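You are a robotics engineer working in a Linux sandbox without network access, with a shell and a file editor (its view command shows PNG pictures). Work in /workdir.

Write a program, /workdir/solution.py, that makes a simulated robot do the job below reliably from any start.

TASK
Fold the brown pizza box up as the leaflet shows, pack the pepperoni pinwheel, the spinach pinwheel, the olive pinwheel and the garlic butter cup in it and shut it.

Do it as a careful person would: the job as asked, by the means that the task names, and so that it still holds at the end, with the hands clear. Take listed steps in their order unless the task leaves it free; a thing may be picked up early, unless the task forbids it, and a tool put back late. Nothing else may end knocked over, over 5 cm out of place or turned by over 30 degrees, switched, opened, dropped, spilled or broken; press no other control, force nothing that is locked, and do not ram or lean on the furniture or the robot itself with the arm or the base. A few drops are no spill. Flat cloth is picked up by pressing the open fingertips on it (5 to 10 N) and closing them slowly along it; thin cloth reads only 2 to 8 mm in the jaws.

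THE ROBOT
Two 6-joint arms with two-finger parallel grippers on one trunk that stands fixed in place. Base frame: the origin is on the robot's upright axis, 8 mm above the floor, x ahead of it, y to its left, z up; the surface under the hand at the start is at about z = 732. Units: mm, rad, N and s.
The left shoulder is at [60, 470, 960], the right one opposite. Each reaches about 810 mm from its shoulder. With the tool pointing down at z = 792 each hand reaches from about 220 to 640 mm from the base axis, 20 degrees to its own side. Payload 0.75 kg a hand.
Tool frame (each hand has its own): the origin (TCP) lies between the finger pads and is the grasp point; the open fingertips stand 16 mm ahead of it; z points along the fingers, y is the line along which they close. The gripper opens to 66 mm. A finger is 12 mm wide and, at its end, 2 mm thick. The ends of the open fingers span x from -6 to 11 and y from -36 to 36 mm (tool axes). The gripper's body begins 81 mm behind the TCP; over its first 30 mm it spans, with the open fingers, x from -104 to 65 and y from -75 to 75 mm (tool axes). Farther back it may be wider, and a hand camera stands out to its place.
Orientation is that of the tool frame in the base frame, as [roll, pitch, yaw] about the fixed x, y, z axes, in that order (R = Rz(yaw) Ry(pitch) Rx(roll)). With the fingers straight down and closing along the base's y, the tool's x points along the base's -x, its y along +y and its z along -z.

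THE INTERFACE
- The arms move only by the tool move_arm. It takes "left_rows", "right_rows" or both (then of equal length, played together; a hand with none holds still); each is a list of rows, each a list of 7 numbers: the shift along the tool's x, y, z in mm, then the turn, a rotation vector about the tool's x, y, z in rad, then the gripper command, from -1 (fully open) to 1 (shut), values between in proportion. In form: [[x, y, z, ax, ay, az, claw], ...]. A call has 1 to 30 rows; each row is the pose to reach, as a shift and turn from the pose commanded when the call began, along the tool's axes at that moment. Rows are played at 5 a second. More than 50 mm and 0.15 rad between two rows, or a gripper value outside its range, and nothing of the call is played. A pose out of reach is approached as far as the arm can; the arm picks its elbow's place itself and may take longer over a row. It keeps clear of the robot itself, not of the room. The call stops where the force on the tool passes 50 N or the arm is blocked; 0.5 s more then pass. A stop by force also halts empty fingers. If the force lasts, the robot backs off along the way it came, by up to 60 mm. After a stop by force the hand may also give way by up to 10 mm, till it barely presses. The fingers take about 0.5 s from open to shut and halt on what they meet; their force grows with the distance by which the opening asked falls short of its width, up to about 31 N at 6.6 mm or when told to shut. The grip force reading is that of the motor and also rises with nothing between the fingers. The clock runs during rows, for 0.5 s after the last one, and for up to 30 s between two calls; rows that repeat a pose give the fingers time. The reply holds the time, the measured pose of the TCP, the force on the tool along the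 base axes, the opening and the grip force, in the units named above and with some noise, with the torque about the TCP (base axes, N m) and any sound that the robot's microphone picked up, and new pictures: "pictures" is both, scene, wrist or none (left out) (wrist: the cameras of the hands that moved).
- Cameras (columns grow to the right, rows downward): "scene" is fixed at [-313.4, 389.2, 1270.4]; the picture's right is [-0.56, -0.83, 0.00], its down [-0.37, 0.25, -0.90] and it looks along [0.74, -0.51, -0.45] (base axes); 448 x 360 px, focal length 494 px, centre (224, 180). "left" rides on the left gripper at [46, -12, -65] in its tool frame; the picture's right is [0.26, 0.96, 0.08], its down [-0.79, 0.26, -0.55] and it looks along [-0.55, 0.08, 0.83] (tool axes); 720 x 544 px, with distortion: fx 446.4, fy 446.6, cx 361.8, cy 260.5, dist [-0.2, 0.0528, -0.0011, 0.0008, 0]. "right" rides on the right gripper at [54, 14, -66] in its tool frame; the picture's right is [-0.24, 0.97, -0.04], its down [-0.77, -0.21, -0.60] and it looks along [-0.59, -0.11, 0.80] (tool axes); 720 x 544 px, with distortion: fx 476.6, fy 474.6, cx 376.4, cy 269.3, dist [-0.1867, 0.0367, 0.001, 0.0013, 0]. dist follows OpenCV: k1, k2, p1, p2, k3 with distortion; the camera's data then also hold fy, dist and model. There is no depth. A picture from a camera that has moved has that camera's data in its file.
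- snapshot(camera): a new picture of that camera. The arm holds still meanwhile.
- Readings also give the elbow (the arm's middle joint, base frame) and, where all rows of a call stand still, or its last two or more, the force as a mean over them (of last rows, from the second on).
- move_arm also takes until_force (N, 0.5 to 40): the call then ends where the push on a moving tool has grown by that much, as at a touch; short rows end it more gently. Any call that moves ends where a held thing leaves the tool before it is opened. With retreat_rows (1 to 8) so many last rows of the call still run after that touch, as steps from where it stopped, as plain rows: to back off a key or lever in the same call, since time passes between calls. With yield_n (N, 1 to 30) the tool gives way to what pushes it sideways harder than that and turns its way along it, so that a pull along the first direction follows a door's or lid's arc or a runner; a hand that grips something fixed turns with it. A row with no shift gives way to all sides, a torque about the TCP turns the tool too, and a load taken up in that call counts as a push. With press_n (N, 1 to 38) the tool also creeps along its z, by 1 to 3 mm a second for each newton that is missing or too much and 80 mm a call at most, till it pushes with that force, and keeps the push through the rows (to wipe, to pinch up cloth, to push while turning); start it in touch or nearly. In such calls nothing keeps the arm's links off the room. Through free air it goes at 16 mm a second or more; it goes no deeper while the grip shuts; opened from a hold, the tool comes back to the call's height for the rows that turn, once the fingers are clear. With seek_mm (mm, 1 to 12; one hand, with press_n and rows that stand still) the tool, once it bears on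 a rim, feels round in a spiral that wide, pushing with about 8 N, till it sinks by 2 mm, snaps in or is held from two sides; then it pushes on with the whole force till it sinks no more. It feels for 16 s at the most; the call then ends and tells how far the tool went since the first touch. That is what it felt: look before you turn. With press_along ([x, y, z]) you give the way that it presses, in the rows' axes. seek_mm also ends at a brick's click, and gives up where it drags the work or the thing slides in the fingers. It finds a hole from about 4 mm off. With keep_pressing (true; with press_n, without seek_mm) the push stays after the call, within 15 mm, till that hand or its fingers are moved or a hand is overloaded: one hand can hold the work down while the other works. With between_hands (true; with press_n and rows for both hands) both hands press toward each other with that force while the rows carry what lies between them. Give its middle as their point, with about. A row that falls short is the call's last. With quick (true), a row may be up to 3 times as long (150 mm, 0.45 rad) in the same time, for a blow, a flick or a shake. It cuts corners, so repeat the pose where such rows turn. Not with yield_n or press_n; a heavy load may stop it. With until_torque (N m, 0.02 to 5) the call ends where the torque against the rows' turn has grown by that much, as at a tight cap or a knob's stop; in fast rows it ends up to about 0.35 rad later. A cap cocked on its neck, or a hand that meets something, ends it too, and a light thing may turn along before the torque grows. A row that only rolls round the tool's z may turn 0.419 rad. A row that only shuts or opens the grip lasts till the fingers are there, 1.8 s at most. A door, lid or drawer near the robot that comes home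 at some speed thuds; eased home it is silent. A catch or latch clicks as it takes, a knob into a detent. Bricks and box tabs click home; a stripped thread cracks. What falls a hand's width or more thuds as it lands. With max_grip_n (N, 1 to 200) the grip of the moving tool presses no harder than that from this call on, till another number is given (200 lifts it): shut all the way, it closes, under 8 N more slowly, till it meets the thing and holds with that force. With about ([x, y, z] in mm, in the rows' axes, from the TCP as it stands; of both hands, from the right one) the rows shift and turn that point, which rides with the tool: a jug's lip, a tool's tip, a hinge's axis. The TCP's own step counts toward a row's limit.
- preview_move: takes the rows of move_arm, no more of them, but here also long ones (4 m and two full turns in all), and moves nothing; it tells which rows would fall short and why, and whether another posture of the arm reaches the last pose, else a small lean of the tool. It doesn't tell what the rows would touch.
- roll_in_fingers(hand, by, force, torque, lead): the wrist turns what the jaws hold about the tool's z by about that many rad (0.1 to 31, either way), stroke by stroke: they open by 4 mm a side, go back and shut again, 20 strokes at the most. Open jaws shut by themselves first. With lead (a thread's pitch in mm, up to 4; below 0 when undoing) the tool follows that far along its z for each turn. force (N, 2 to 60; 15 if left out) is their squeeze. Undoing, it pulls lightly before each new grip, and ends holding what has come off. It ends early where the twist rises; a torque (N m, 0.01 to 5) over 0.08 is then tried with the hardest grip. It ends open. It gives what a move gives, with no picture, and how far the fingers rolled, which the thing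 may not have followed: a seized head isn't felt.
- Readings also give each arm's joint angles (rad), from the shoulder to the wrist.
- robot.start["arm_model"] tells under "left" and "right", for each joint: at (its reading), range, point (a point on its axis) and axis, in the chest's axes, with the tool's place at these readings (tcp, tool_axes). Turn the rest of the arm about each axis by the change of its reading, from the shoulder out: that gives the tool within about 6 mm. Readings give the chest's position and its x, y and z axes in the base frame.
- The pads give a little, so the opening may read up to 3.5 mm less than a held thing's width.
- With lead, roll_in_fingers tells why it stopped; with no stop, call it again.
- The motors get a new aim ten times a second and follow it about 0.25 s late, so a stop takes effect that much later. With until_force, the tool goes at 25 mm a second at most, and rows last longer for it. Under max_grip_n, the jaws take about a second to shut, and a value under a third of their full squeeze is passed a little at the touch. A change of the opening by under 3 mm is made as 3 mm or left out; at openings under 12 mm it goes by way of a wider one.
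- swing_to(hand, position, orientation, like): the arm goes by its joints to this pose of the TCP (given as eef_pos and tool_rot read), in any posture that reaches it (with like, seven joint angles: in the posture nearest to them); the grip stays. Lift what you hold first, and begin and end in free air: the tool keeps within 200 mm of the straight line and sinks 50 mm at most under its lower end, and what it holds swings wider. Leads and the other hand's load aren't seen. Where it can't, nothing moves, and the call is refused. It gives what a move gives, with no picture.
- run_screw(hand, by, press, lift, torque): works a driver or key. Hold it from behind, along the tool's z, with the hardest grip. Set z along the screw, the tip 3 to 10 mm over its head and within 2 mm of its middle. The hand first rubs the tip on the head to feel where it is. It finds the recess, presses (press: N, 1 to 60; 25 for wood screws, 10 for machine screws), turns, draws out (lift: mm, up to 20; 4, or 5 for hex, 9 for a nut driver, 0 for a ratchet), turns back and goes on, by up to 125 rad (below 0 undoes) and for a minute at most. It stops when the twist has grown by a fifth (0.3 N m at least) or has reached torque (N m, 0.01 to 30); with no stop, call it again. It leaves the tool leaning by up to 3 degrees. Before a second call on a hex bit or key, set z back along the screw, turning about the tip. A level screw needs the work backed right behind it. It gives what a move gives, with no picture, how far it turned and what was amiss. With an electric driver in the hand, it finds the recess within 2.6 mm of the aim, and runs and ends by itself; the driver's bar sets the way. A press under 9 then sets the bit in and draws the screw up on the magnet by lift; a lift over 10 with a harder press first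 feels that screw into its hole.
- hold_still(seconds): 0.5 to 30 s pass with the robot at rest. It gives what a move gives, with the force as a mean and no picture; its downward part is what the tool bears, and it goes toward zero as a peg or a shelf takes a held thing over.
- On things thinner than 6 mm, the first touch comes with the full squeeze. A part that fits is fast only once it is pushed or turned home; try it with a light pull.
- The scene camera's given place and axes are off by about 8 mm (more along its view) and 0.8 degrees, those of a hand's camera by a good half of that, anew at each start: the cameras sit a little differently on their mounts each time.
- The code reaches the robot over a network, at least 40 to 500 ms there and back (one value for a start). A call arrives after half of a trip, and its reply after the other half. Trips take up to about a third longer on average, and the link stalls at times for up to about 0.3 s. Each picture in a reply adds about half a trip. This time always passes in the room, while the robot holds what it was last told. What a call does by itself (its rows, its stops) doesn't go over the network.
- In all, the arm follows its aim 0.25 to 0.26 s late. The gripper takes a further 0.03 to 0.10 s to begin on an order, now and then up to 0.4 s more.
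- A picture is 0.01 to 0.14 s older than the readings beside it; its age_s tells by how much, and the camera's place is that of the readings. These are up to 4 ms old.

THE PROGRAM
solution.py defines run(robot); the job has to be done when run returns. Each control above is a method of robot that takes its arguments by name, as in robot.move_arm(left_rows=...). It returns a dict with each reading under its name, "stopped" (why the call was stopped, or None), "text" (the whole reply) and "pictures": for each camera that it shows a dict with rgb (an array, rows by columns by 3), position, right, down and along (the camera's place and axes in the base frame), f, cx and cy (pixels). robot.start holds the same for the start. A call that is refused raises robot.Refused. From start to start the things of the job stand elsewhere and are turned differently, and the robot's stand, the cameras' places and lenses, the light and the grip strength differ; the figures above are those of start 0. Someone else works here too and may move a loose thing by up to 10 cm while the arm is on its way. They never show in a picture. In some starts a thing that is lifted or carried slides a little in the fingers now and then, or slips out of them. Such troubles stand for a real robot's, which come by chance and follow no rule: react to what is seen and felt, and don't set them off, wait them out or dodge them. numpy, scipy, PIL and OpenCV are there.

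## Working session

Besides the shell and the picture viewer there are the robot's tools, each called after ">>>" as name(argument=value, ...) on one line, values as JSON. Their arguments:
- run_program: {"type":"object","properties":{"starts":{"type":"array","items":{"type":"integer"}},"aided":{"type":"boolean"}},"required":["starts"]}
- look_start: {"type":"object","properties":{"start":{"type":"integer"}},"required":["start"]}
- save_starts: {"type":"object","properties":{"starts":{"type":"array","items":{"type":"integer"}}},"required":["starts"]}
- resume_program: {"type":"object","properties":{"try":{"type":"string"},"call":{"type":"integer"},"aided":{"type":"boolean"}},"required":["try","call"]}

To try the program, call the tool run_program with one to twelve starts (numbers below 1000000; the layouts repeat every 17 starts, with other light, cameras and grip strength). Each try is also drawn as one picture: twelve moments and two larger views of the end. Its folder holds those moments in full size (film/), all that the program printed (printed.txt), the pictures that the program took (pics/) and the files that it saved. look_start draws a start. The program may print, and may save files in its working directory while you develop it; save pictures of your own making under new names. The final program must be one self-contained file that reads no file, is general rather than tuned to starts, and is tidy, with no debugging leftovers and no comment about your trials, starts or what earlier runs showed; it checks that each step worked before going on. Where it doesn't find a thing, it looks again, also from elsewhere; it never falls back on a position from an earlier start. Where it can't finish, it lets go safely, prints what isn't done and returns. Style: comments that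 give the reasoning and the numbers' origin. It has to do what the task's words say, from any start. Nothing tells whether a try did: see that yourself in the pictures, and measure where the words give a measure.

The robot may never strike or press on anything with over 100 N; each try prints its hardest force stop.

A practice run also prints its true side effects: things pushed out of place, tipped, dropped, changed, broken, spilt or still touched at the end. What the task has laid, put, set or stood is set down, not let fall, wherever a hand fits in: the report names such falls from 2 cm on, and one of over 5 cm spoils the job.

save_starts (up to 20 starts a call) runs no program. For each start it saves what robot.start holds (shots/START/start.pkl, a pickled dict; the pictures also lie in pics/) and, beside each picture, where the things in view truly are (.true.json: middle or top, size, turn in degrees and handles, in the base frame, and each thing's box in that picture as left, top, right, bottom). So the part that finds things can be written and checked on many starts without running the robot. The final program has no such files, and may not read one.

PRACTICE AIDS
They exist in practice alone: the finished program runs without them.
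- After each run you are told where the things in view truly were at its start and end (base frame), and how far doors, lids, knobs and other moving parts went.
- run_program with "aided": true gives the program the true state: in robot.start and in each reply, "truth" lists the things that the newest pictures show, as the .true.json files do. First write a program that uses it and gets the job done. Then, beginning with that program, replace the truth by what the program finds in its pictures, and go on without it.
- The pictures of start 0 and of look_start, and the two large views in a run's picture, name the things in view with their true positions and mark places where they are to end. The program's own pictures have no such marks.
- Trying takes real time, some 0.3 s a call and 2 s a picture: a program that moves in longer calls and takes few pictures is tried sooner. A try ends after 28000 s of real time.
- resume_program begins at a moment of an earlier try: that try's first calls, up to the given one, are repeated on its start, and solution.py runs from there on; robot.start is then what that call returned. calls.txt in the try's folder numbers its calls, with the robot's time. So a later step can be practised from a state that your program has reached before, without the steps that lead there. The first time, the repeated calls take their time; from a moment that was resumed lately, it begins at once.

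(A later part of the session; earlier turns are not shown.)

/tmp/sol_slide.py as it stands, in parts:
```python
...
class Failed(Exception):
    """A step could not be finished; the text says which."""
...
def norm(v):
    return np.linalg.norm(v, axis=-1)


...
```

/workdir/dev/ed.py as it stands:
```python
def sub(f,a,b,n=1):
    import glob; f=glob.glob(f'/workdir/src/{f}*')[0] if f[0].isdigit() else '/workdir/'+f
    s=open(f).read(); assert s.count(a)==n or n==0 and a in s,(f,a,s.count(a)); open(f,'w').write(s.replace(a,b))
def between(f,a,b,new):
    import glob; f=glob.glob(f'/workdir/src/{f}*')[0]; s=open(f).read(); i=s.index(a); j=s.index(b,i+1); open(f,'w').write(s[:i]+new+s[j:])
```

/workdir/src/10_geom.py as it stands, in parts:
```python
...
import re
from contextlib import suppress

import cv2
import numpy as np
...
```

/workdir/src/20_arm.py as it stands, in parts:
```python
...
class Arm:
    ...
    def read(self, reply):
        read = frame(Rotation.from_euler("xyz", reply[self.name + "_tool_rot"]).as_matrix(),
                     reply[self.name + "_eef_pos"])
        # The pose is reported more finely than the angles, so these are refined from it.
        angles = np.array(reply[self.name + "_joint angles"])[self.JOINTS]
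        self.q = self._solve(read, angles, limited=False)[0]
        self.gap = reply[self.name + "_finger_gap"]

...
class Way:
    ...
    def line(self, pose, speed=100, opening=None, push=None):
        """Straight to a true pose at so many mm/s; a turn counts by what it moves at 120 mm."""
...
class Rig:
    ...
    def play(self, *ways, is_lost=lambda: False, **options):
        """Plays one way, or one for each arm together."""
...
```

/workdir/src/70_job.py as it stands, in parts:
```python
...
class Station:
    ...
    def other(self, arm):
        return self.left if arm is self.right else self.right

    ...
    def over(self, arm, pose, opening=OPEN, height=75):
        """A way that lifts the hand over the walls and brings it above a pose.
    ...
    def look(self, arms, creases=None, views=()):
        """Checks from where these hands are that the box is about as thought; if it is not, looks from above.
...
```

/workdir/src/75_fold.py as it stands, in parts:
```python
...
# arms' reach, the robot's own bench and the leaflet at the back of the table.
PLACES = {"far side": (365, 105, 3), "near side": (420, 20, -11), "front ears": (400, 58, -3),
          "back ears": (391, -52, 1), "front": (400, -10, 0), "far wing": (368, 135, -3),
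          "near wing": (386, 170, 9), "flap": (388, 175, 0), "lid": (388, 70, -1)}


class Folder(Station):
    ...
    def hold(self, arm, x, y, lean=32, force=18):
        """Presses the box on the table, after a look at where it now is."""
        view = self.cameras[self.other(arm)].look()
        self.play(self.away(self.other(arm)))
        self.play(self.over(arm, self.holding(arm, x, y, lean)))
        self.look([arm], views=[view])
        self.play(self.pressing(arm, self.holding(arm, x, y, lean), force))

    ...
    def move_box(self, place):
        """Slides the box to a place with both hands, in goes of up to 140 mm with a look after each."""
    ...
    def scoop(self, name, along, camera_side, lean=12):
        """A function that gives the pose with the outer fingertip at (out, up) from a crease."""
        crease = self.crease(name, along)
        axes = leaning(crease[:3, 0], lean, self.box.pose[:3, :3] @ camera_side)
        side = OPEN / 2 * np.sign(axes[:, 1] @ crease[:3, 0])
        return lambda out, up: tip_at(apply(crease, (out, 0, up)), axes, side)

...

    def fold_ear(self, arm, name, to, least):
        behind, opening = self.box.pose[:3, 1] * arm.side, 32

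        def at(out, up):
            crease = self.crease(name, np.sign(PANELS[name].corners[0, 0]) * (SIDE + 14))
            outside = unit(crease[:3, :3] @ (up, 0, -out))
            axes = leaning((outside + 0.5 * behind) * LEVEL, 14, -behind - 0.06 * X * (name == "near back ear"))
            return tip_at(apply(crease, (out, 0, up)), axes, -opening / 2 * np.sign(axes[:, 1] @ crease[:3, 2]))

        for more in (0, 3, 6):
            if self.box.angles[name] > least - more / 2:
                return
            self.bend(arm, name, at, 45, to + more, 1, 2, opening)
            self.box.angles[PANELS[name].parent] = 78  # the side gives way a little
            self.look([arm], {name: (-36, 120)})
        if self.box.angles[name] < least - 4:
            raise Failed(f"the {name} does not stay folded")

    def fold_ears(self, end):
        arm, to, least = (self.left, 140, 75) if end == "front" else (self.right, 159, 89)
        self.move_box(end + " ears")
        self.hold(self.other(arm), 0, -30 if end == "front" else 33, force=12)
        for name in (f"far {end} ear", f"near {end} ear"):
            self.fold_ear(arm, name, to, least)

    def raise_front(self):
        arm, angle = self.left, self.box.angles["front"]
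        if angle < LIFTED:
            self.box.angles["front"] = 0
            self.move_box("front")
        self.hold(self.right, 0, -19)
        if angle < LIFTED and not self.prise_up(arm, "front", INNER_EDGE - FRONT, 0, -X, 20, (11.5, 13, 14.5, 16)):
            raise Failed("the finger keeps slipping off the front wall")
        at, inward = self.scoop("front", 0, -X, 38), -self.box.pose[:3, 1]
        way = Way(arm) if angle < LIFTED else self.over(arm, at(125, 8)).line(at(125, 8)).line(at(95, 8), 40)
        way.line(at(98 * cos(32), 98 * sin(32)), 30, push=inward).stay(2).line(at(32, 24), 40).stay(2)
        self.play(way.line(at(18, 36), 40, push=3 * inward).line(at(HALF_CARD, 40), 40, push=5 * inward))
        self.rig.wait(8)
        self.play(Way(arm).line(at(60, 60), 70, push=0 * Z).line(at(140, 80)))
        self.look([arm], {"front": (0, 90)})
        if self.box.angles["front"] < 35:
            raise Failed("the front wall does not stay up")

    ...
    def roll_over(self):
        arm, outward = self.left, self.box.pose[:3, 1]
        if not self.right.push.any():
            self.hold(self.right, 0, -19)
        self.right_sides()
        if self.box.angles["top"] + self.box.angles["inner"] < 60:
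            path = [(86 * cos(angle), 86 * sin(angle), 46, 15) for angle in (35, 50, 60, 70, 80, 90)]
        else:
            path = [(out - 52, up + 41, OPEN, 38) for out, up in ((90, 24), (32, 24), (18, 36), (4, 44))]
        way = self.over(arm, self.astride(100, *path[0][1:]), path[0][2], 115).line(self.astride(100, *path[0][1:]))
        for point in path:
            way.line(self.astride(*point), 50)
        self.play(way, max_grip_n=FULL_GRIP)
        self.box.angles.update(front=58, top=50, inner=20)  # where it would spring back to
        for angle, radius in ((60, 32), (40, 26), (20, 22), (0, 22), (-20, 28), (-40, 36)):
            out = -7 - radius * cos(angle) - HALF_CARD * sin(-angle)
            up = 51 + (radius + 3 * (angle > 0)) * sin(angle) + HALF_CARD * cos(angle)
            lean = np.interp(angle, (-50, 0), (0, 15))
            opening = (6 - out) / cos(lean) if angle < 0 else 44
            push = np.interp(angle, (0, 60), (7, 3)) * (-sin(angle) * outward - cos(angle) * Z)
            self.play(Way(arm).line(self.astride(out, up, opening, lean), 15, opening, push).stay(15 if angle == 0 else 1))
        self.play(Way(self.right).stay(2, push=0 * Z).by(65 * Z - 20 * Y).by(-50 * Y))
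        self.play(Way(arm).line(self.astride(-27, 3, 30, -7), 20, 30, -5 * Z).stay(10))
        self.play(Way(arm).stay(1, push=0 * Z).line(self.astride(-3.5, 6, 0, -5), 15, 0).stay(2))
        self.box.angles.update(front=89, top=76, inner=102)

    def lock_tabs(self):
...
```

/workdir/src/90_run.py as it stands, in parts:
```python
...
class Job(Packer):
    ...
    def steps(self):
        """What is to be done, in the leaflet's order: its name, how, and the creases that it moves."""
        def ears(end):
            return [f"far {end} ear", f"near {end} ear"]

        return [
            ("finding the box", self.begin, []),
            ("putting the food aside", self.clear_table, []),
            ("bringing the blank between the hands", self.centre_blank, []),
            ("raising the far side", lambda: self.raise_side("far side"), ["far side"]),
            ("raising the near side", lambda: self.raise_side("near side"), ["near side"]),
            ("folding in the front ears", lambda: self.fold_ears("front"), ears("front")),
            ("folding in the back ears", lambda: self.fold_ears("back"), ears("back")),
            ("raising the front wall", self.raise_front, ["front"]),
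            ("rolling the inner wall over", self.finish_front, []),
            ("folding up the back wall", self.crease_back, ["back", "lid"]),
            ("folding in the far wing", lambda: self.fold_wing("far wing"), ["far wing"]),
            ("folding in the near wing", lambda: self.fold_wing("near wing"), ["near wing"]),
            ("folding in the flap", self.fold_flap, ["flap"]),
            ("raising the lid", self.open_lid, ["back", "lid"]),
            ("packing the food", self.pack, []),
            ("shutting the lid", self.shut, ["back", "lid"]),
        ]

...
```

```bash
cd /workdir && ./lg 074_137 'fears' 2>/dev/null | head -80
```

```text
STEP fears call 269
[271 727s] P move_box:1098 r[15 -338 100] d[-0 -0.2 1.8] F[1 0 3] g65.7/0.1 | 419 22 752 yaw -11 nS=85 nFE=-7
[272 733s] P move_box:1098 l[15 170 99] d[0.1 0.3 0.8] F[2 -1 2] g65.7/0.0 | fS=84
[274] L move_box:1099 n97 0.99 e[0.1 -0.5 0.3]
[275 737s] P slide:1075 l[13 181 -1] d[-2.3 1.2 -4.2] F[0 0 5] g65.5/0.1 r[14 -350 3] d[-0.7 -1.3 -0.3] F[-0 -2 9] g65.7/0.1 | 419 22 751 yaw -11
[276 742s] P slide:1076 l[-34 214 1] d[-1.7 -0.1 -2] F[6 -3 -3] g65.7/0.0 r[36 -308 3] d[-0.3 1.2 0.2] F[5 4 -2] g65.5/0.0 | 400 59 752 yaw -3
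[277 748s] P slide:1081 l[-62 265 162] d[1 -0.2 0.8] F[5 -3 -2] g65.7/0.1 r[-30 -394 161] d[-0.3 0.1 0.4] F[6 3 -1] g65.7/0.0 | nBE=-6
[281] L move_box:1102 n507 0.97 e[0.7 -1.1 -0.3]
[284 765s] P hold:1041 l[-64 267 160] d[-0.8 1.7 -0.7] F[-5 3 -2] g65.7/0.1
[286 775s] P hold:1042 r[-0 -29 77] d[-0.3 1.1 3.2] F[2 1 3] g65.7/0.0 | 400 60 752 yaw -3
[287 775s] L FAIL hold:1043<fold_ears:1241
[291] L look:993 n508 0.93 e[1 -1.1 -0.3]
[294 804s] P hold:1044 r[-2 -30 4] d[-1.8 0.1 -0.1] F[-1 -2 15] g65.7/0.0 | 400 60 751 yaw -3
[296 814s] P bend:1183 l[41 65 16] d[1 -0.2 1.6] F[-6 6 2] g31.5/0.0 | fS=81 fFE=136
[297 816s] P bend:1187 l[41 65 16] d[1.4 -1 1.7] F[-4 5 2] g31.5/0.0 | fS=80 fFE=137
[298 817s] P bend:1187 l[41 64 16] d[1.2 -1.1 1.7] F[-3 3 2] g31.5/0.0
[299 818s] P bend:1187 l[41 64 16] d[1.2 -1.1 1.7] F[-3 4 3] g31.5/0.1
[300 819s] P bend:1187 l[41 64 16] d[1.2 -1.1 1.7] F[-3 3 2] g31.5/0.0
[301 820s] P bend:1187 l[41 64 16] d[1.2 -1.1 1.7] F[-3 4 2] g31.5/0.0
[302 821s] P bend:1187 l[41 64 16] d[1.2 -1.1 1.7] F[-3 2 2] g31.5/0.0
[303 822s] P bend:1187 l[41 64 16] d[1.2 -1.2 1.7] F[-3 4 2] g31.5/0.1
[304 825s] P bend:1191 l[37 123 73] d[-0.3 0.4 -0.4] F[-0 0 -4] g31.7/0.1 | fS=78 fFE=81
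[305] L fold_ear:1234 n48 1.00 e[0.3 -0.5 -0.2] fFE:81/81
[307 834s] P bend:1183 l[-39 66 13] d[-1.3 -0.7 -0] F[-5 6 2] g31.5/0.1 | nS=83 nFE=137
[308 835s] P bend:1187 l[-39 66 13] d[-1.3 -0.7 0.1] F[-5 6 3] g31.7/0.0 | nFE=136
[309 836s] P bend:1187 l[-39 66 13] d[-1.1 -0.6 0.1] F[-6 5 2] g31.7/0.0
[310 838s] P bend:1187 l[-39 66 13] d[-1.1 -0.6 0.1] F[-6 6 2] g31.7/0.1
[311 839s] P bend:1187 l[-39 66 13] d[-1.1 -0.6 0.1] F[-4 5 1] g31.7/0.1
[312 840s] P bend:1187 l[-39 66 13] d[-1.1 -0.6 0.1] F[-5 6 1] g31.7/0.1
[313 841s] P bend:1187 l[-39 66 13] d[-1.1 -0.6 0.1] F[-5 5 2] g31.7/0.1
[314 842s] P bend:1187 l[-39 66 13] d[-1.1 -0.6 0.1] F[-5 5 2] g31.7/0.1
[315 845s] P bend:1191 l[-36 123 73] d[-0.3 0.9 -0.6] F[-1 0 -4] g31.7/0.1 | nS=80 nFE=80
[316] L fold_ear:1234 n47 0.97 e[1.5 -0.7 0] nFE:81/80
[318 847s] DONE fears
STEP bears call 318
[320 855s] P move_box:1098 r[16 -339 100] d[0.7 -1 1.7] F[1 0 3] g65.7/0.0 | 400 59 752 yaw -3
[321 861s] P move_box:1098 l[15 170 99] d[0.1 0.3 0.3] F[1 -1 2] g65.7/0.0
[323] L move_box:1099 n97 0.99 e[0.2 -1 0.2]
[324 865s] P slide:1075 l[14 182 -1] d[-1.5 2.9 -4] F[2 -1 7] g65.5/0.0 r[15 -349 3] d[-0.4 -0.5 -0.3] F[2 1 16] g65.5/0.1
[325 872s] P slide:1076 l[-0 68 1] d[-0.4 -0.3 -1.6] F[7 -6 -3] g65.7/0.1 r[33 -455 3] d[-0.3 2.6 0.4] F[4 3 -2] g65.5/0.1 | 391 -52 752 yaw 1
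[326 876s] P slide:1081 l[-31 380 162] d[0.7 -0.1 0.6] F[6 -4 -1] g65.7/0.0 r[-45 -280 162] d[0.2 -0.3 0.6] F[5 2 -1] g65.7/0.1
[330] L move_box:1102 n513 0.97 e[0.2 -1 -0.2]
[333 894s] P hold:1041 r[-43 -281 161] d[0.6 -1.7 0.2] F[-5 -3 -1] g65.7/0.0
[334 898s] P hold:1042 l[-1 33 74] d[-0.8 0 0.7] F[-5 6 2] g65.7/0.1
[335] L hold:1043 n282 0.97 e[0.6 -1.1 -0.2]
[336 902s] P hold:1044 l[-3 35 0] d[-2.8 2.1 -3.8] F[-8 10 19] g65.5/0.1 | 391 -52 751 yaw 1
[339 917s] P bend:1183 r[58 -53 17] d[1.2 0.2 2.6] F[-6 -6 2] g31.7/0.1 | fS=79 fBE=157
[340 918s] P bend:1187 r[58 -53 17] d[1 0.7 2.4] F[-5 -4 2] g31.7/0.1
[341 920s] P bend:1187 r[58 -53 17] d[0.9 0.7 2.3] F[-4 -4 2] g31.7/0.0
[342 921s] P bend:1187 r[58 -53 17] d[0.9 0.7 2.3] F[-3 -4 3] g31.7/0.1
[343 922s] P bend:1187 r[58 -53 17] d[0.9 0.7 2.3] F[-3 -4 2] g31.7/0.0
[344 923s] P bend:1187 r[58 -53 17] d[0.9 0.7 2.3] F[-3 -4 1] g31.7/0.1
[345 924s] P bend:1187 r[58 -53 17] d[0.9 0.7 2.3] F[-4 -4 2] g31.7/0.0
[346 925s] P bend:1187 r[58 -53 17] d[0.9 0.7 2.3] F[-4 -4 2] g31.7/0.0
[347 928s] P bend:1191 r[36 -115 74] d[1.5 -1.5 0.9] F[-0 -1 -5] g31.7/0.1 | fS=77 fBE=93
[348] L fold_ear:1234 n54 0.90 e[0.9 0.9 -0.1] fBE:96/93
[350 938s] P bend:1183 r[-58 -52 17] d[-0.3 0.5 1.2] F[-4 -6 2] g31.7/0.1 | nS=79 nBE=159
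[351 939s] P bend:1187 r[-58 -52 16] d[-0.3 0.7 0.9] F[-4 -6 2] g31.7/0.0
[352 940s] P bend:1187 r[-58 -52 16] d[-0.3 0.7 0.9] F[-2 -4 2] g31.7/0.1
[353 941s] P bend:1187 r[-58 -52 16] d[-0.3 0.7 1] F[-4 -6 2] g31.7/0.1
[354 942s] P bend:1187 r[-58 -52 16] d[-0.3 0.7 1] F[-4 -5 1] g31.7/0.0
[355 944s] P bend:1187 r[-58 -52 16] d[-0.3 0.7 1] F[-4 -6 1] g31.7/0.0
[356 945s] P bend:1187 r[-58 -52 16] d[-0.3 0.7 1] F[-5 -6 2] g31.7/0.1
[357 946s] P bend:1187 r[-58 -52 16] d[-0.3 0.7 1] F[-4 -5 1] g31.7/0.0
[358 949s] P bend:1191 r[-34 -112 73] d[0.2 0.6 -0.1] F[0 -1 -5] g31.7/0.0 | nBE=95
[359] L fold_ear:1234 n65 0.88 e[1.4 1.1 -0.5] nBE:93/95
[361 951s] DONE bears
STEP front call 361
[362 958s] P move_box:1098 r[16 -339 100] d[0.8 -0.9 1.5] F[2 -1 3] g65.7/0.0
[363 964s] P move_box:1098 l[16 170 100] d[0.5 0.4 1.6] F[2 -2 3] g65.7/0.0
[365] L move_box:1099 n100 1.00 e[0.6 -0.7 0.2]
[366 968s] P slide:1075 l[13 182 -1] d[-1.7 2.3 -4] F[2 -2 9] g65.5/0.1 r[15 -349 3] d[-0 -1.1 0.1] F[-2 -0 9] g65.7/0.1
[367 973s] P slide:1076 l[27 220 1] d[-0.1 0 -1.9] F[6 -5 -3] g65.7/0.1 r[21 -305 3] d[-1.2 2.3 0.5] F[5 3 -3] g65.5/0.2 | 398 -11 752 yaw 1 fFE=80 nBE=94
[368 978s] P slide:1081 l[-45 339 161] d[0.5 0 0.4] F[5 -2 -1] g65.7/0.0 r[-53 -320 162] d[0.4 0.5 0.9] F[6 3 -1] g65.7/0.0 | 398 -12 752 yaw 1
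[372] L move_box:1102 n607 0.96 e[0.2 -0.7 -0.3]
[375 995s] P hold:1041 l[-46 341 161] d[-0.9 1.3 -0.1] F[-5 2 -3] g65.7/0.0
[377 1004s] P hold:1042 r[-1 -18 76] d[-1.4 0.7 2.5] F[1 0 2] g65.7/0.2 | 398 -11 752 yaw 1
[378] L hold:1043 n56 0.78 e[1.3 1.9 -0.5]
[379 1008s] P hold:1044 r[-1 -20 4] d[-1.4 -0.6 -0.4] F[-2 -3 24] g65.3/0.1 | 398 -11 751 yaw 1
[380 1013s] P prise_up:1125 l[-1 169 75] d[-0.9 -0.3 1.3] F[1 -2 2] g65.7/0.0
```

```bash
cd /workdir && ./lg 074_137 'STEP front' 2>/dev/null | sed -n 12,60p | cut -c1-170; cat dev/dev.py | head -120
```

```text
[379 1008s] P hold:1044 r[-1 -20 4] d[-1.4 -0.6 -0.4] F[-2 -3 24] g65.3/0.1 | 398 -11 751 yaw 1
[380 1013s] P prise_up:1125 l[-1 169 75] d[-0.9 -0.3 1.3] F[1 -2 2] g65.7/0.0
[381] L prise_up:1126 n50 0.98 e[-1.1 0.2 -0.1]
[382 1017s] P walk_under:1147 l[11 180 1] d[-1.6 1.9 -3.1] F[-0 -0 10] g65.5/0.1
[383 1022s] P walk_under:1150 l[9 171 4] d[-4.2 -0.3 -3.6] F[-2 14 -5] g65.9/1.8 r[1 -18 4] d[-1.3 -0.5 -0.5] F[-1 -15 25] g65.3/0.0 | front=2
[384 1028s] P walk_under:1151 l[-1 170 10] d[-3.2 0.6 -1.8] F[4 10 -3] g65.9/1.3 | top=3 inner=3
[385 1033s] P walk_under:1158 l[-1 160 46] d[-2.9 -3.8 3] F[-4 9 -0] g65.9/1.4 r[1 -18 4] d[-1.2 -0.5 -0.6] F[-2 -8 27] g65.3/0.0 | front=10 top=14 inner=13
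[386 1040s] P raise_front:1256 l[-0 72 60] d[-0.2 -0.1 -0.4] F[-4 8 -0] g65.9/0.4 | front=88 top=3 inner=1 fS=76 fFE=89 nS=77 nFE=89
[388 1051s] P raise_front:1258 l[0 210 100] d[0.1 -1 0.1] F[6 -2 -3] g65.7/0.1 | front=50 fFE=81 nFE=80
[389] L raise_front:1259 n114 0.80 e[2.1 3.4 -0.1] front:52/50
[391 1053s] DONE front | 398 -12 751 yaw 1
STEP roll call 391
[393 1062s] P right_sides:1266 l[78 74 106] d[-0.8 -0.5 2.2] F[2 -2 3] g65.7/0.1 | 398 -11 751 yaw 1
[394 1065s] P bend:1183 l[61 75 31] d[3.3 0.5 -1.2] F[17 -14 -6] g65.9/1.3 | 398 -11 752 yaw 1 front=37 fS=89 fFE=84
[395 1066s] P bend:1187 l[60 74 31] d[2.5 0.3 -1.2] F[16 -13 -5] g65.9/1.3 | 397 -11 751 yaw 1 fFE=85
[396 1069s] P bend:1191 l[90 74 75] d[0 0.3 1.4] F[-1 1 -4] g65.7/0.0 | front=39 fS=84 fFE=81
[397 1072s] P right_sides:1266 l[-80 74 105] d[-1.1 -0.4 1.1] F[6 -7 -2] g65.7/0.1
[398 1075s] P bend:1183 l[-65 74 32] d[-7.1 0 -0.5] F[-14 11 4] g65.9/0.9 | front=12 nS=90 nFE=78
[399 1076s] P bend:1187 l[-63 74 32] d[-5 0 -0.4] F[-14 10 3] g65.9/1.3 | nS=92 nFE=77
[400 1078s] P bend:1191 l[-91 74 74] d[-0.8 0 0.8] F[-0 0 -3] g65.7/0.0 | front=16 nS=85 nFE=78
[402 1090s] P roll_over:1287 l[29 121 81] d[-1.4 1.3 0.5] F[-7 6 0] g46.6/0.1
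[403 1092s] P roll_over:1295 l[26 93 76] d[-3.9 -3.1 -0.5] F[-7 7 -0] g43.7/0.0
[404 1095s] P roll_over:1295 l[25 90 61] d[-5.2 -2 -4.1] F[-7 6 2] g43.7/0.1
[405 1096s] P roll_over:1295 l[24 90 48] d[-5.6 -1.2 -7.7] F[-4 3 2] g43.7/0.0
[406 1101s] P roll_over:1295 l[25 91 36] d[-5.3 1.5 -10.4] F[-2 2 2] g43.7/0.1 | 397 -10 751 yaw 1
[407 1103s] P roll_over:1295 l[28 92 27] d[-2.5 8.4 -13.1] F[-6 7 1] g40.7/0.1
[408 1105s] P roll_over:1295 l[30 94 16] d[0.1 11.4 -11.7] F[-6 8 1] g40.7/0.1
[409 1107s] P roll_over:1296 r[0 -89 71] d[1.8 1.2 1.7] F[6 5 -4] g65.7/0.0
[410 1111s] P roll_over:1297 l[27 88 0] d[-2.8 3.4 -4.8] F[-9 12 4] g31.3/0.0
[411 1113s] P roll_over:1298 l[30 91 9] d[0 -2.5 3.3] F[8 -9 -2] g2.1/32.7 | 397 -10 753 yaw 1 tilt 1 back=1 fS=83 fFE=90
[413 1124s] P lock_tabs:1305 r[-71 -38 86] d[-1.2 0.3 2.3] F[0 1 3] g0.0/23.1 | 397 -10 754 yaw 1 tilt 1
[414 1129s] P lock_tabs:1307 r[-76 83 32] d[-6.3 -9.1 -22.1] F[1 2 3] g0.0/22.8 | 397 -10 753 yaw 1 tilt 1 fS=82 fFE=91 nS=83 nFE=70
[415 1131s] P lock_tabs:1312 r[-72 93 86] d[-1.5 1.3 1.9] F[0 -1 -4] g0.0/22.9 | 397 -8 753 yaw 0 tilt 1 fS=83 nS=82 nFE=67
[416 1134s] P lock_tabs:1307 r[-75 90 33] d[-4.8 -7 -20.6] F[-1 -2 4] g0.0/22.9 | fS=82 fFE=92 nS=81 nFE=59
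[417 1136s] P lock_tabs:1312 r[-71 98 86] d[-1 0.9 2.3] F[-0 -0 -4] g0.0/22.8 | 397 -7 753 yaw 0 tilt 1 nS=80 nFE=64
[418 1139s] P lock_tabs:1307 r[-75 96 36] d[-4.9 -5.8 -18] F[-0 -5 8] g0.0/22.7 | front=17 fS=81 nFE=52
[419 1140s] P lock_tabs:1312 r[-71 103 86] d[-1.4 1.1 1.8] F[2 3 -3] g0.0/23.0 | 397 -6 753 yaw 0 tilt 1 fS=82 nS=79 nFE=64
[420 1146s] P lock_tabs:1314 r[-78 98 73] d[-8 -4.1 -11] F[-1 -1 2] g0.0/23.0 l[31 95 10] d[0.9 -1.6 3.6] F[7 -7 -3] g2.5/11.3
[421 1149s] P lock_tabs:1315 l[31 95 10] d[0.9 -1.6 3.6] F[6 -6 -3] g13.4/0.1 | 397 -7 752 yaw 0 fFE=88
[422 1151s] P lock_tabs:1318 l[31 95 10] d[0.9 -1.6 3.6] F[6 -6 0] g2.3/33.4 | fFE=92
[423 1157s] P lock_tabs:1314 r[-82 93 57] d[-11.9 -8.5 -26.8] F[0 2 2] g0.0/23.0 l[31 95 10] d[0.9 -1.5 3.6] F[6 -6 -0] g2.7/11.4
[424 1160s] P lock_tabs:1315 l[31 95 10] d[0.9 -1.5 3.6] F[6 -7 -2] g13.9/0.2 | fFE=88
[425 1162s] P lock_tabs:1318 l[31 95 10] d[0.9 -1.5 3.6] F[6 -6 -0] g2.3/33.2 | fS=83 fFE=92
[426 1168s] P lock_tabs:1314 r[-85 89 43] d[-15.5 -13.1 -41] F[0 1 2] g0.0/23.0 l[31 95 10] d[0.9 -1.5 3.6] F[6 -7 0] g2.7/11.3
[427 1170s] P lock_tabs:1315 l[31 95 10] d[0.9 -1.5 3.6] F[6 -6 -3] g13.9/0.1 | fFE=88
[428 1172s] P lock_tabs:1318 l[31 95 10] d[0.9 -1.5 3.6] F[6 -6 0] g2.3/33.1 | fFE=92
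[429 1178s] P lock_tabs:1314 r[-85 89 43] d[-15.5 -13.1 -41.1] F[-0 1 2] g0.0/23.2 l[31 95 10] d[0.9 -1.5 3.6] F[7 -6 0] g2.7/11.6
[430 1181s] P lock_tabs:1315 l[31 95 10] d[0.9 -1.5 3.6] F[6 -6 -3] g13.9/0.7 | fFE=88
[431 1183s] P lock_tabs:1318 l[31 95 10] d[0.9 -1.5 3.6] F[6 -6 -1] g2.3/32.9 | fFE=92
import os,sys,traceback,base64,inspect,time
KEYS='begin clear centre fside nside fears bears front roll back fwing nwing flap open pack shut'.split()
def who(k=2,n=2): return '<'.join(f'{f.function}:{f.lineno}' for f in inspect.stack(0)[k:k+n])
_fit_box,_find_food=fit_box,find_food
def dump(views,**k):
    s=J; pickle.dump(dict(views=[(v.pic,v.pose,v.blind>0,v.camera.arm.name) for v in views],tpose=s.spy.tb and s.E@s.spy.tb.pose,tang=s.spy.tb and s.spy.tb.angles,seen=s.spy.tb and s.spy.tb.seen,T=s.spy.T,E=s.E,**k),open(f'w{s.spy.n+BASE:04d}_{k["tag"]}.pkl','wb'))
def fit_box(views,box,creases,reach):
    b=_fit_box(views,box,creases,reach); s=J; t=s.spy.tb
    dump(views,tag='box',pose0=box.pose,ang0=box.angles,creases=creases,reach=reach)
    if b is None: s.spy.say(f'L FAIL {who(3)}'); return b
    sup=np.concatenate([Outline(v,b).support() for v in views]); o=f'L {who(3,1)} n{len(sup)} {sup.mean():.2f}'
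    if t:
        d=inverse(s.E@t.pose)@b.pose; o+=f' e{np.r_[d[:2,3],np.degrees(rotvec(d[:3,:3])[2])]}'
        o+=''.join(f' {AB.get(k,k)}:{a:.0f}/{t.angles[k]:.0f}' for k,a in b.angles.items() if k in creases or k in t.seen and abs(a-t.angles[k])>4)
        print(f'[{s.spy.n+BASE}]',o)
    else: print(f'[{s.spy.n+BASE}]',o,b.pose[:2,3].round(),''.join(f' {AB.get(k,k)}:{b.angles[k]:.0f}' for k in creases))
    return b
def find_food(views,box):
    F=_find_food(views,box); s=J; dump(views[-3:],tag='food',pose0=box.pose,ang0=box.angles)
    T={k[:3]:apply(s.E,t['centre']) for k,t in s.spy.T.items() if 'pinw' in k or 'cup' in k}
    print(f'[{s.spy.n+BASE}] FOOD {len(views)}v',*[f'{f[:2].round()}'+(lambda k:f'{k}{(f-T[k])[:2]}' if k else '')(min(T,key=lambda k:norm(T[k]-f),default=None)) for f in F]); return F
_view=HandCamera.view
def view(self,pic): v=_view(self,pic); v.pic=pic; return v
HandCamera.view=view
class Dev(Job):
    """Logging and checkpoints."""
    def __init__(s,robot):
        global J; J=s
        s.spy=robot if type(robot).__name__=='MR' else Spy(robot)
        if not all(h in s.spy.start['pictures'] for h in HANDS):
            s.spy.start=dict(s.spy.start,pictures={h:s.spy.snapshot(camera=h)['pictures'][h] for h in HANDS})
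        super().__init__(s.spy); s.E=np.eye(4); s.play=s.lplay
    def lplay(s,*ways,**k):
        try: return s.rig.play(*ways,**k)
        finally:
            F=inverse(s.box.pose)
            s.spy.say(f'P {who(2,1)} '+' '.join(f"{a.name[0]}{apply(F@a.pose(),TIP).round()} d{apply(F@a.pose(),TIP)-apply(F@a.pose(a.aim),TIP)} F{np.array(s.rig.reply[a.name+'_force']).round()} g{a.gap:.1f}/{s.rig.reply[a.name+'_grasp_force']:.1f}" for a in (w.arm for w in ways)))
    def survey_blank(s,h):
        ok=super().survey_blank(h)
        if s.spy.tb: s.E=s.box.pose@inverse(s.spy.tb.pose)
        print('SURVEY',ok,s.box.pose[:3,3],s.spy.tb and (s.box.pose-s.spy.tb.pose)[:3,3],*[a.offsets*1000 for a in s.arms]); return ok
    def let_go(s):
        e=sys.exc_info(); print('TROUBLE',s.spy.n+BASE,e[1],[(f.name,f.lineno) for f in traceback.extract_tb(e[2])][:5])
        if NORETRY: raise RuntimeError
        super().let_go()
    def state(s): return dict(cal={a.name:(a.offsets,inverse(c.reported_mount)@c.mount,a.command,a.aim,a.heading,0,a.push,a.opening) for a,c in s.cameras.items()},box=(s.box.pose,s.box.angles),other={k:getattr(s,k) for k in ('E','food','outward','slippery')})
    def restore(s,st):
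        for a,c in s.cameras.items(): a.offsets,m,a.command,a.aim,a.heading,a.trim,a.push,a.opening=st['cal'][a.name]; c.mount=c.reported_mount@m
        s.box=Box(st['box'][0]).folded(st['box'][1]); s.__dict__.update(st['other'])
        if s.box.angles['top']>85: s.box.angles.update({k:90 for k in PANELS if k.endswith(("side","front ear","front","top","inner"))})
def run(robot):
    try:
        global BASE,STEPS
        if STATE: _,BASE,k,state=min(STATE,key=lambda s:abs(s[0]-robot.start['clock'])); STEPS=[s for s in STEPS if s not in KEYS or k not in KEYS or KEYS.index(s)>KEYS.index(k)]
        j=Dev(robot); S=dict(zip(KEYS,j.steps()))
        if STATE: j.restore(pickle.loads(base64.b64decode(state)))
        for st in STEPS:
            print('STEP',st,'call',j.spy.n+BASE)
            if st in S: j.attempt(*S[st][1:])
            else: globals()[st](j)
            j.spy.snapshot(camera='scene'); j.rig.wait(.5); j.spy.say('DONE '+st)
            pickle.dump((j.spy.n+BASE,j.state()),open(f'after_{st}.pkl','wb'))
        j.spy.say('END')
    except Exception: print('CRASH',traceback.format_exc()[-1500:])
    print(' '*3500)
```

```bash
cd /workdir && for d in runs/069* runs/074*; do echo "$d $(awk '/STEP front/,/DONE front/' $d/printed.txt | grep -E 'L (prise_up|raise_front)' | sed 's/  */ /g' | cut -d' ' -f3- | tr '\n' '|')"; done; ./lg 074_141 'STEP roll' 'DONE roll' 170
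```

```text
runs/069_start123 prise_up:1111 n54 1.00 e[-0.5 -0.1 -0. ] nBE:90/96|raise_front:1244 n86 0.96 e[ 1.1 -1. 0.2] front:54/51 nBE:90/96|
runs/069_start125 prise_up:1111 n44 1.00 e[-0.7 -0. -0.1]|raise_front:1244 n84 0.86 e[-1.5 1.5 -0.3] front:51/50|
runs/069_start130 prise_up:1111 n64 0.92 e[0.3 0.2 0.1]|raise_front:1244 n134 0.90 e[-0.8 0.4 0. ] front:52/51|
runs/069_start134 
runs/069_start135 prise_up:1111 n47 1.00 e[ 0. -0.3 -0.2]|raise_front:1244 n99 0.89 e[-0. -0.8 -0.2] front:52/51|
runs/074_start123 prise_up:1126 n50 1.00 e[-0.1 -0.2 0. ]|raise_front:1259 n104 0.81 e[ 0.2 -1.4 0.1] front:53/51|
runs/074_start137 prise_up:1126 n50 0.98 e[-1.1 0.2 -0.1]|raise_front:1259 n114 0.80 e[ 2.1 3.4 -0.1] front:52/50|
runs/074_start141 prise_up:1126 n57 0.98 e[-0.6 -0.3 -0.1]|raise_front:1259 n128 0.81 e[-1.4 0.9 -0.1] front:51/50|
runs/074_start143 prise_up:1126 n55 0.99 e[-0.4 0.1 -0.1]|raise_front:1259 n103 0.89 e[-2.8 2.2 -0.5] front:52/51|
runs/074_start147 prise_up:1126 n48 1.00 e[ 0. -0. -0.]|raise_front:1259 n95 0.79 e[-0.9 0.4 -0.1] front:51/50|
runs/074_start149 prise_up:1126 n46 1.00 e[-1. 0.2 -0.2] fFE:90/81|raise_front:1259 n112 0.85 e[ 0.5 -1.1 -0.7] front:51/51 fFE:90/82|
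runs/074_start150 prise_up:1126 n45 0.99 e[-0.5 0.5 -0. ]|raise_front:1259 n85 0.92 e[-0.5 3.9 -0.2] front:52/50|
runs/074_start151 prise_up:1126 n45 1.00 e[-0.4 0.8 -0. ]|raise_front:1259 n107 0.78 e[-1.3 3.7 0.5] front:53/50|
STEP roll call 371
[373 899s] P right_sides:1266 l[79 73 105] d[0.8 -0.9 1.6] F[1 -1 2] g65.5/0.1 | 404 -13 751 yaw -0 front=50 top=1 inner=1 fS=77 fFE=82 fBE=95 nS=78 nFE=81 nBE=95
[374 902s] P bend:1183 l[59 74 31] d[2 0.4 -0.8] F[12 -9 -4] g66.0/0.9 | 403 -12 751 yaw 0 front=49 fS=92 fFE=88
[375 904s] P bend:1187 l[59 75 31] d[1.5 0.7 -0.9] F[12 -9 -4] g66.0/1.3
[376 906s] P bend:1191 l[91 74 76] d[1.1 -0.3 2.2] F[-0 -0 -4] g65.5/0.1 | fS=83 fFE=82
[377 909s] P right_sides:1266 l[-78 72 105] d[0.5 -1.9 1.2] F[4 -6 -2] g65.5/0.0
[378 912s] P bend:1183 l[-61 74 33] d[-3 0 0.3] F[-11 8 2] g66.0/1.2 | 403 -12 751 yaw -0 nS=92 nFE=88
[379 913s] P bend:1187 l[-60 74 33] d[-2.1 -0 0.5] F[-12 10 3] g66.0/1.5 | 404 -12 751 yaw -0
[380 915s] P bend:1191 l[-88 73 74] d[1.1 -0.6 0.3] F[0 0 -3] g65.5/0.0 | nS=86 nFE=84
[382 926s] P roll_over:1287 l[31 121 79] d[1.1 1.5 -0.9] F[-6 6 1] g46.4/0.1 | front=88 top=4 inner=3 fS=81 fFE=89 nS=85 nFE=89
[383 929s] P roll_over:1295 l[31 99 75] d[1.2 2.4 -1.7] F[-2 6 2] g43.6/0.0 | front=92 top=20 inner=12 fFE=102 nS=84 nFE=111
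[384 931s] P roll_over:1295 l[31 90 67] d[1.3 -2.4 1.6] F[-3 4 5] g44.6/0.0 | top=39 fFE=101 nFE=110
[385 933s] P roll_over:1295 l[31 87 57] d[1.1 -4.5 2.1] F[4 -2 7] g45.5/1.2 | front=90 top=55 inner=15 fS=82 fFE=97 nFE=95
[386 937s] P roll_over:1295 l[31 88 43] d[0.9 -0.9 -3.3] F[1 0 5] g45.2/1.1 | front=85 top=86 inner=13 fS=88 fFE=90 nS=88 nFE=90
[387 939s] P roll_over:1295 l[31 87 37] d[1.2 4.2 -3] F[-6 6 7] g39.5/0.1 | front=86 top=88 inner=30 fS=90 fFE=89 nS=90 nFE=89
[388 941s] P roll_over:1295 l[32 88 24] d[2.1 5.9 -4.3] F[-6 5 6] g42.6/0.5 | front=88 top=97 inner=42 fFE=90 nFE=90
[389 943s] P roll_over:1296 r[2 -90 71] d[2 2.1 1.4] F[6 4 -4] g66.0/0.2 | front=89 inner=43
[390 947s] P roll_over:1297 l[31 86 3] d[1.4 1.1 -1.8] F[-5 7 6] g30.4/0.8 | 404 -10 751 yaw -0 inner=62 nBE=94
[391 949s] P roll_over:1298 l[31 93 6] d[0.6 -0.8 0.5] F[4 -5 -3] g8.6/21.6 | 404 -12 752 yaw 0 tilt 1 front=90 top=69 inner=111 fS=88 nS=88
[393 960s] P lock_tabs:1305 r[-70 -38 84] d[0.1 -0.2 0.3] F[1 2 2] g0.0/17.7 | 404 -12 753 yaw 0 tilt 1
[394 964s] P lock_tabs:1307 r[-70 93 54] d[-0.3 1.2 -0.1] F[1 -4 18] g0.0/17.5 | top=70 inner=110
 # 395 ['heard: click, click']
[395 970s] P lock_tabs:1314 r[-70 93 53] d[-0.2 0.7 -1.3] F[0 -0 24] g0.0/17.3 l[31 94 7] d[1 -0.6 1] F[3 -4 -6] g9.2/9.8 | top=80 inner=100 fS=89 nS=89
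[396 972s] P lock_tabs:1315 l[32 95 7] d[1.6 0.3 0.9] F[7 -8 -3] g14.2/0.1 | 403 -11 751 yaw 0 top=90 inner=90
[397 973s] P lock_tabs:1319 l[31 93 19] d[1 0.1 0.6] F[6 -6 -3] g36.2/0.1 r[-70 92 51] d[-0.4 0.3 -2.9] F[4 7 29] g0.0/17.7 | top=91 inner=88
[399 982s] P lock_tabs:1321 r[-70 -36 85] d[0.4 1.7 1.2] F[2 5 -3] g0.0/16.9 | 402 -13 751 yaw 0 top=93 inner=86 fS=90 nS=90
[400 983s] P lock_tabs:1322 l[31 94 14] d[1.4 0.2 0.8] F[7 -6 -3] g66.0/0.1
[401 986s] P lock_tabs:1325 l[31 93 104] d[0.7 -0.5 0.6] F[-0 -0 -3] g66.0/0.1
[402 989s] P lock_tabs:1326 l[-49 337 162] d[2 -1.5 0.4] F[5 -3 -0] g66.0/0.0
[404 990s] DONE roll
```

```bash
cd /workdir && rm -rf src_074 && cp -r src src_074 && cat dev/ed.py && cat > /tmp/e1.py <<'EOF'
exec(open('/workdir/dev/ed.py').read())
sub('75','''PLACES = {"far side": (365, 105, 3), "near side": (420, 20, -11), "front ears": (400, 58, -3),
          "back ears": (391, -52, 1), "front": (400, -10, 0), "far wing": (368, 135, -3),
          "near wing": (386, 170, 9), "flap": (388, 175, 0), "lid": (388, 70, -1)}''',
'''PLACES = {"far side": (365, 105, 3), "near side": (420, 20, -11),
          "far front ear": (400, 58, -3), "near front ear": (400, 58, -3),
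          "far back ear": (372, -50, -2), "near back ear": (397, -45, 1), "front": (400, -10, 0),
          "far wing": (368, 135, -3), "near wing": (386, 170, 9), "flap": (388, 175, 0), "lid": (388, 70, -1)}''')
between('75','    def fold_ears(self, end):','    def raise_front(self):','''    def fold_ears(self, end):
        arm, to, least = (self.left, 152, 82) if end == "front" else (self.right, 159, 89)
        for name in (f"far {end} ear", f"near {end} ear"):
            self.move_box(name)
            if not self.other(arm).push.any():
                self.hold(self.other(arm), 0, -33 * arm.side, force=12)
            self.fold_ear(arm, name, to, least)

    def front_stands(self):
        """Whether the front wall rests high enough to be rolled over, as seen from before it."""
        held, before = self.box.pose, self.scoop("front", 0, -X, 38)(140, 80)
        self.play(self.over(self.left, before, height=115).line(before))
        self.look([self.left], {"front": (0, 90)})
        if norm((self.box.pose - held)[:3, 3]) < 6:  # from here the wall's angle can pass for so small a shift
            self.box.pose = held
        return self.box.angles["front"] > 35

''')
sub('75','''        self.look([arm], {"front": (0, 90)})
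        if self.box.angles["front"] < 35:
            raise''','''        if not self.front_stands():
            raise''')
sub('75','''        if self.box.angles["top"] + self.box.angles["inner"] < 60:
            path =''','''        if self.box.angles["top"] + self.box.angles["inner"] < 60:
            if not self.front_stands():  # the ears may have caught on it
                self.raise_front()
            path =''')
sub('75','''        self.box.angles.update(front=89, top=76, inner=102)
''','''        if arm.gap < 5:  # two walls with an ear's gap between them measure 8 mm and more
            self.box.angles.update(front=40, top=0, inner=0)
            raise Failed("the inner wall does not roll over")
        self.box.angles.update(front=89, top=76, inner=102)
''')
EOF
python3 /tmp/e1.py; grep -n "def fold_ears" -A32 src/75_fold.py | head -50; for d in runs/069* runs/074* runs/059* runs/058*; do grep -h "P roll_over" $d/printed.txt | tail -1 | grep -o ' g[0-9.]*/[0-9.]*' | head -1; done | tr '\n' ' '
```

```text
def sub(f,a,b,n=1):
    import glob; f=glob.glob(f'/workdir/src/{f}*')[0] if f[0].isdigit() else '/workdir/'+f
    s=open(f).read(); assert s.count(a)==n or n==0 and a in s,(f,a,s.count(a)); open(f,'w').write(s.replace(a,b))
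def between(f,a,b,new):
    import glob; f=glob.glob(f'/workdir/src/{f}*')[0]; s=open(f).read(); i=s.index(a); j=s.index(b,i+1); open(f,'w').write(s[:i]+new+s[j:])
228:    def fold_ears(self, end):
229-        arm, to, least = (self.left, 152, 82) if end == "front" else (self.right, 159, 89)
230-        for name in (f"far {end} ear", f"near {end} ear"):
231-            self.move_box(name)
232-            if not self.other(arm).push.any():
233-                self.hold(self.other(arm), 0, -33 * arm.side, force=12)
234-            self.fold_ear(arm, name, to, least)
235-
236-    def front_stands(self):
237-        """Whether the front wall rests high enough to be rolled over, as seen from before it."""
238-        held, before = self.box.pose, self.scoop("front", 0, -X, 38)(140, 80)
239-        self.play(self.over(self.left, before, height=115).line(before))
240-        self.look([self.left], {"front": (0, 90)})
241-        if norm((self.box.pose - held)[:3, 3]) < 6:  # from here the wall's angle can pass for so small a shift
242-            self.box.pose = held
243-        return self.box.angles["front"] > 35
244-
245-    def raise_front(self):
246-        arm, angle = self.left, self.box.angles["front"]
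247-        if angle < LIFTED:
248-            self.box.angles["front"] = 0
249-            self.move_box("front")
250-        self.hold(self.right, 0, -19)
251-        if angle < LIFTED and not self.prise_up(arm, "front", INNER_EDGE - FRONT, 0, -X, 20, (11.5, 13, 14.5, 16)):
252-            raise Failed("the finger keeps slipping off the front wall")
253-        at, inward = self.scoop("front", 0, -X, 38), -self.box.pose[:3, 1]
254-        way = Way(arm) if angle < LIFTED else self.over(arm, at(125, 8)).line(at(125, 8)).line(at(95, 8), 40)
255-        way.line(at(98 * cos(32), 98 * sin(32)), 30, push=inward).stay(2).line(at(32, 24), 40).stay(2)
256-        self.play(way.line(at(18, 36), 40, push=3 * inward).line(at(HALF_CARD, 40), 40, push=5 * inward))
257-        self.rig.wait(8)
258-        self.play(Way(arm).line(at(60, 60), 70, push=0 * Z).line(at(140, 80)))
259-        if not self.front_stands():
260-            raise Failed("the front wall does not stay up")
 g8.5/27.9  g8.5/27.2  g8.4/27.9  g8.6/23.2  g8.4/30.0  g65.9/0.1  g8.6/21.6  g21.6/19.1  g8.6/22.1  g8.8/20.0  g8.6/24.7  g8.6/23.8  g8/28.8  g8/30.5  g8/28.9  g9/20.0  g9/18.6  g8/32.7  g8/33.1  g9/22.2  g8/28.6  g8/25.9  g9/24.7  g9/33.3  g9/21.0 
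```

```bash
cd /workdir && ./mk centre-open,shut && time ./win -b 2>&1 | cut -c1-220
```

```text
fside 365.0 105.0 3 [(29, 'l:prise_up'), (81, 'r:hold'), (85, 'l:walk_under')] best 350.0 105.0 8 [52, 70, 97]
    joint (0.19, 1, 'l:walk_under', 1, -1, -1)
nside 420.0 20.0 -11 [(82, 'r:hold'), (23, 'l:raise_panel'), (45, 'r:hold')] best 430.0 20.0 -16 [83, 38, 38]
    joint (0.06, 5, 'l:walk_under', -1, -1, 1)
fears 400.0 58.0 -3 [(20, 'l:bend'), (19, 'l:bend'), (70, 'r:hold')] best 405.0 78.0 -3 [25, 24, 66]
    joint (0.14, 1, 'l:bend', 1, -1, -1)
bears 397.0 -45.0 1 [(22, 'r:bend'), (9, 'r:bend'), (-10, 'r:bend')] best 387.0 -45.0 1 [30, 0, -2]
    joint (0.09, 5, 'r:bend', -1, 1, -1)
front 400.0 -10.0 0 [(88, 'l:walk_under'), (99, 'l:prise_up'), (69, 'r:hold')] best 385.0 -10.0 0 [100, 89, 81]
    joint (0.36, 1, 'l:walk_under', 1, -1, -1)
Traceback (most recent call last):
  File "/workdir/./win", line 28, in <module>
    REC.clear(); S[st][1](); p=j.box.pose; pl=(*p[:2,3].round(),round(np.degrees(rotvec(p[:3,:3])[2])))
                 ~~~~~~~~^^
  File "<string>", line 1347, in finish_front
  File "<string>", line 1313, in roll_over
Failed: the inner wall does not roll over
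real	0m11.933s
user	0m10.353s
sys	0m1.693s
```

```bash
cd /workdir && ./lg 074_143 'STEP roll' 'DONE roll' 170 | tail -14; cat > /tmp/e1.py <<'EOF'
exec(open('/workdir/dev/ed.py').read())
between('75','    def fold_ears(self, end):','    def front_stands(self):','')
sub('75','''    def fold_ear(self, arm, name, to, least):
''','''    def fold_ear(self, name):
        arm, to, least = (self.left, 152, 82) if "front" in name else (self.right, 159, 89)
        self.move_box(name)
        if not self.other(arm).push.any():
            self.hold(self.other(arm), 0, -33 * arm.side, force=12)
''')
sub('90','''        def ears(end):
            return [f"far {end} ear", f"near {end} ear"]
''','''        def folds(action, *names):
            return [(f"folding the {name}", partial(action, name), [name]) for name in names]
''')
between('90','            ("raising the far side"','            ("raising the front wall"','''            *folds(self.raise_side, "far side", "near side"),
            *folds(self.fold_ear, "far front ear", "near front ear", "far back ear", "near back ear"),
''')
between('90','            ("folding in the far wing"','            ("folding in the flap"','''            *folds(self.fold_wing, "far wing", "near wing"),
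''')
sub('10','from contextlib import suppress\n','from contextlib import suppress\nfrom functools import partial\n')
sub('dev/dev.py','fears bears','ffe nfe fbe nbe')
sub('mock',"a.gap=max(st[6],50*(inspect.stack(0)[1].function=='carry'))","a.gap=max(st[6],dict(carry=50,roll_over=8).get(inspect.stack(0)[1].function,0))")
sub('win',"a.opening=a.gap=st[6]","a.opening=st[6]; a.gap=max(8,st[6])")
EOF
python3 /tmp/e1.py; ./mk centre-open,shut && ./win -b 2>&1 | cut -c1-220 | sed -n '5,12p;15,40p'
```

```text
[430 1120s] P roll_over:1296 r[2 -91 71] d[0.9 0.4 1.9] F[6 4 -2] g66.1/0.0
[431 1124s] P roll_over:1297 l[32 89 4] d[2.3 3.8 -0.5] F[-6 9 5] g28.8/4.7 | 398 -3 743 yaw 0 front=89 top=96 inner=63 fBE=92
[432 1126s] P roll_over:1298 l[30 91 9] d[-0.1 -2.2 3.2] F[7 -9 -2] g21.6/19.1 | 396 -3 746 yaw 0 tilt 1 top=85 inner=80 back=1 fS=89 nS=89
[434 1136s] P lock_tabs:1305 r[-69 -39 84] d[0.9 -0.7 0.9] F[1 2 2] g0.0/16.3 | 397 -6 745 yaw 0 tilt 1 front=90 top=71 inner=109 fS=88 nS=88 nBE=94
[435 1140s] P lock_tabs:1307 r[-70 92 52] d[-0.2 -0.5 -2.1] F[2 5 18] g0.0/16.8 | 397 -6 746 yaw 0 tilt 2 top=72 inner=108
 # 436 ['heard: click, click']
[436 1146s] P lock_tabs:1314 r[-70 91 51] d[-0.2 -1.2 -3] F[0 -1 23] g0.0/16.1 l[32 96 9] d[1.6 0.1 2.9] F[2 -3 -5] g9.2/9.3 | top=82 inner=98 fS=89 nS=89
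[437 1149s] P lock_tabs:1315 l[32 96 9] d[1.6 0.1 2.9] F[2 -3 -2] g14.2/0.0 | 397 -6 744 yaw -0 top=89 inner=90
[438 1150s] P lock_tabs:1319 l[29 93 18] d[-0.6 0.5 -0.5] F[7 -9 -2] g36.0/0.0 r[-69 90 49] d[1.4 -1.9 -4.6] F[1 0 27] g0.0/16.4 | top=90 inner=89
[440 1159s] P lock_tabs:1321 r[-69 -35 85] d[0.6 2.5 1.2] F[3 7 -2] g0.0/16.1 | 397 -6 743 yaw -0 front=89 top=92 inner=88 fS=90 nS=90
[441 1160s] P lock_tabs:1322 l[30 94 13] d[-0.2 0.7 -0.3] F[6 -6 -2] g65.9/0.0
[442 1162s] P lock_tabs:1325 l[31 94 104] d[0.8 0.7 0.1] F[-0 0 -4] g65.9/0.0
[443 1166s] P lock_tabs:1326 l[-47 338 165] d[0.4 1.2 -1.1] F[6 -4 -0] g65.9/0.1
[445 1168s] DONE roll
ffe 400.0 58.0 -3 [(20, 'l:bend'), (97, 'r:hold'), (70, 'r:hold')] best 385.0 78.0 2 [60, 74, 79]
    joint (0.14, 1, 'l:bend', 1, -1, -1)
nfe 400.0 58.0 -3 [(122, 'l:bend'), (19, 'l:bend'), (105, 'l:bend')] best 415.0 58.0 -8 [94, 46, 96]
    joint (0.14, 5, 'l:bend', -1, -1, 1)
fbe 372.0 -50.0 -2 [(56, 'r:bend'), (98, 'l:hold'), (16, 'r:bend')] best 357.0 -50.0 -7 [88, 74, 39]
    joint (0.3, 1, 'r:bend', 1, 1, 1)
nbe 397.0 -45.0 1 [(89, 'l:hold'), (9, 'r:bend'), (72, 'l:hold')] best 412.0 -45.0 6 [87, 36, 63]
    joint (0.09, 5, 'r:bend', -1, 1, -1)
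roll 400.0 -10.0 0 [(14, 'l:right_sides'), (15, 'r:lock_tabs'), (32, 'l:bend')] best 415.0 0.0 5 [18, 22, 43]
    joint (0.13, 1, 'l:roll_over', 1, -1, -1)
back 368.0 135.0 -3 [(18, 'r:raise_back'), (80, 'r:raise_back'), (53, 'r:walk_under')] best 353.0 105.0 -3 [50, 65, 65]
    joint (0.41, 1, 'r:raise_back', 1, 1, 1)
fwing 368.0 135.0 -3 [(24, 'r:prise_up'), (67, 'l:hold'), (10, 'r:walk_under')] best 353.0 135.0 -8 [61, 38, 41]
    joint (0.17, 1, 'r:walk_under', 1, 1, 1)
nwing 386.0 170.0 9 [(57, 'l:hold'), (17, 'r:raise_panel'), (40, 'l:hold')] best 376.0 170.0 14 [61, 33, 35]
    joint (0.03, 5, 'r:walk_under', -1, 1, -1)
flap 388.0 175.0 0 [(81, 'l:hold'), (72, 'r:bend'), (22, 'r:walk_under')] best 393.0 175.0 -5 [82, 45, 43]
    joint (0.31, 1, 'l:hold', 1, -1, 1)
open 388.0 70.0 -1 [(52, 'r:raise_back'), (97, 'r:prise_up'), (28, 'r:walk_under')] best 373.0 70.0 -6 [69, 61, 62]
    joint (0.48, 1, 'l:hold', 1, -1, -1)
shut 388.0 70.0 -1 [(69, 'r:shut'), (103, 'l:shut'), (90, 'r:shut')] best 383.0 40.0 -1 [95, 99, 94]
    joint (0.36, 1, 'r:shut', 1, 1, 1)
```

```bash
cd /workdir && python3 - <<'EOF'
exec(open('/workdir/dev/ed.py').read())
sub('75','"far back ear": (372, -50, -2), "near back ear": (397, -45, 1)','"far back ear": (367, -50, -3), "near back ear": (404, -50, 1)')
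EOF
./mk centre-roll && time CMD=18 ./mock | grep -E 'cmd|cj1|cben|FAIL|^[a-z]|leaf|seconds' | cut -c1-200
```

```text
centre 
   bend:1185 fold_ear:1238 {'hands': 22.75, 'cmd': 17.34} l:fFE l:nFE r:nBE 
   bend:1189 fold_ear:1238 {'hands': 22.75, 'cmd': 17.34} l:fFE l:nFE 
   bend:1193 fold_ear:1238 {'hands': 22.75, 'cmd': 17.34} l:fFE l:nFE front 
   roll_over:1307 finish_front:1344 {'box': 0.05} l:fFE l:far tab l:front l:inner seconds 818.0
real	0m36.896s
user	0m36.910s
sys	0m0.080s
```

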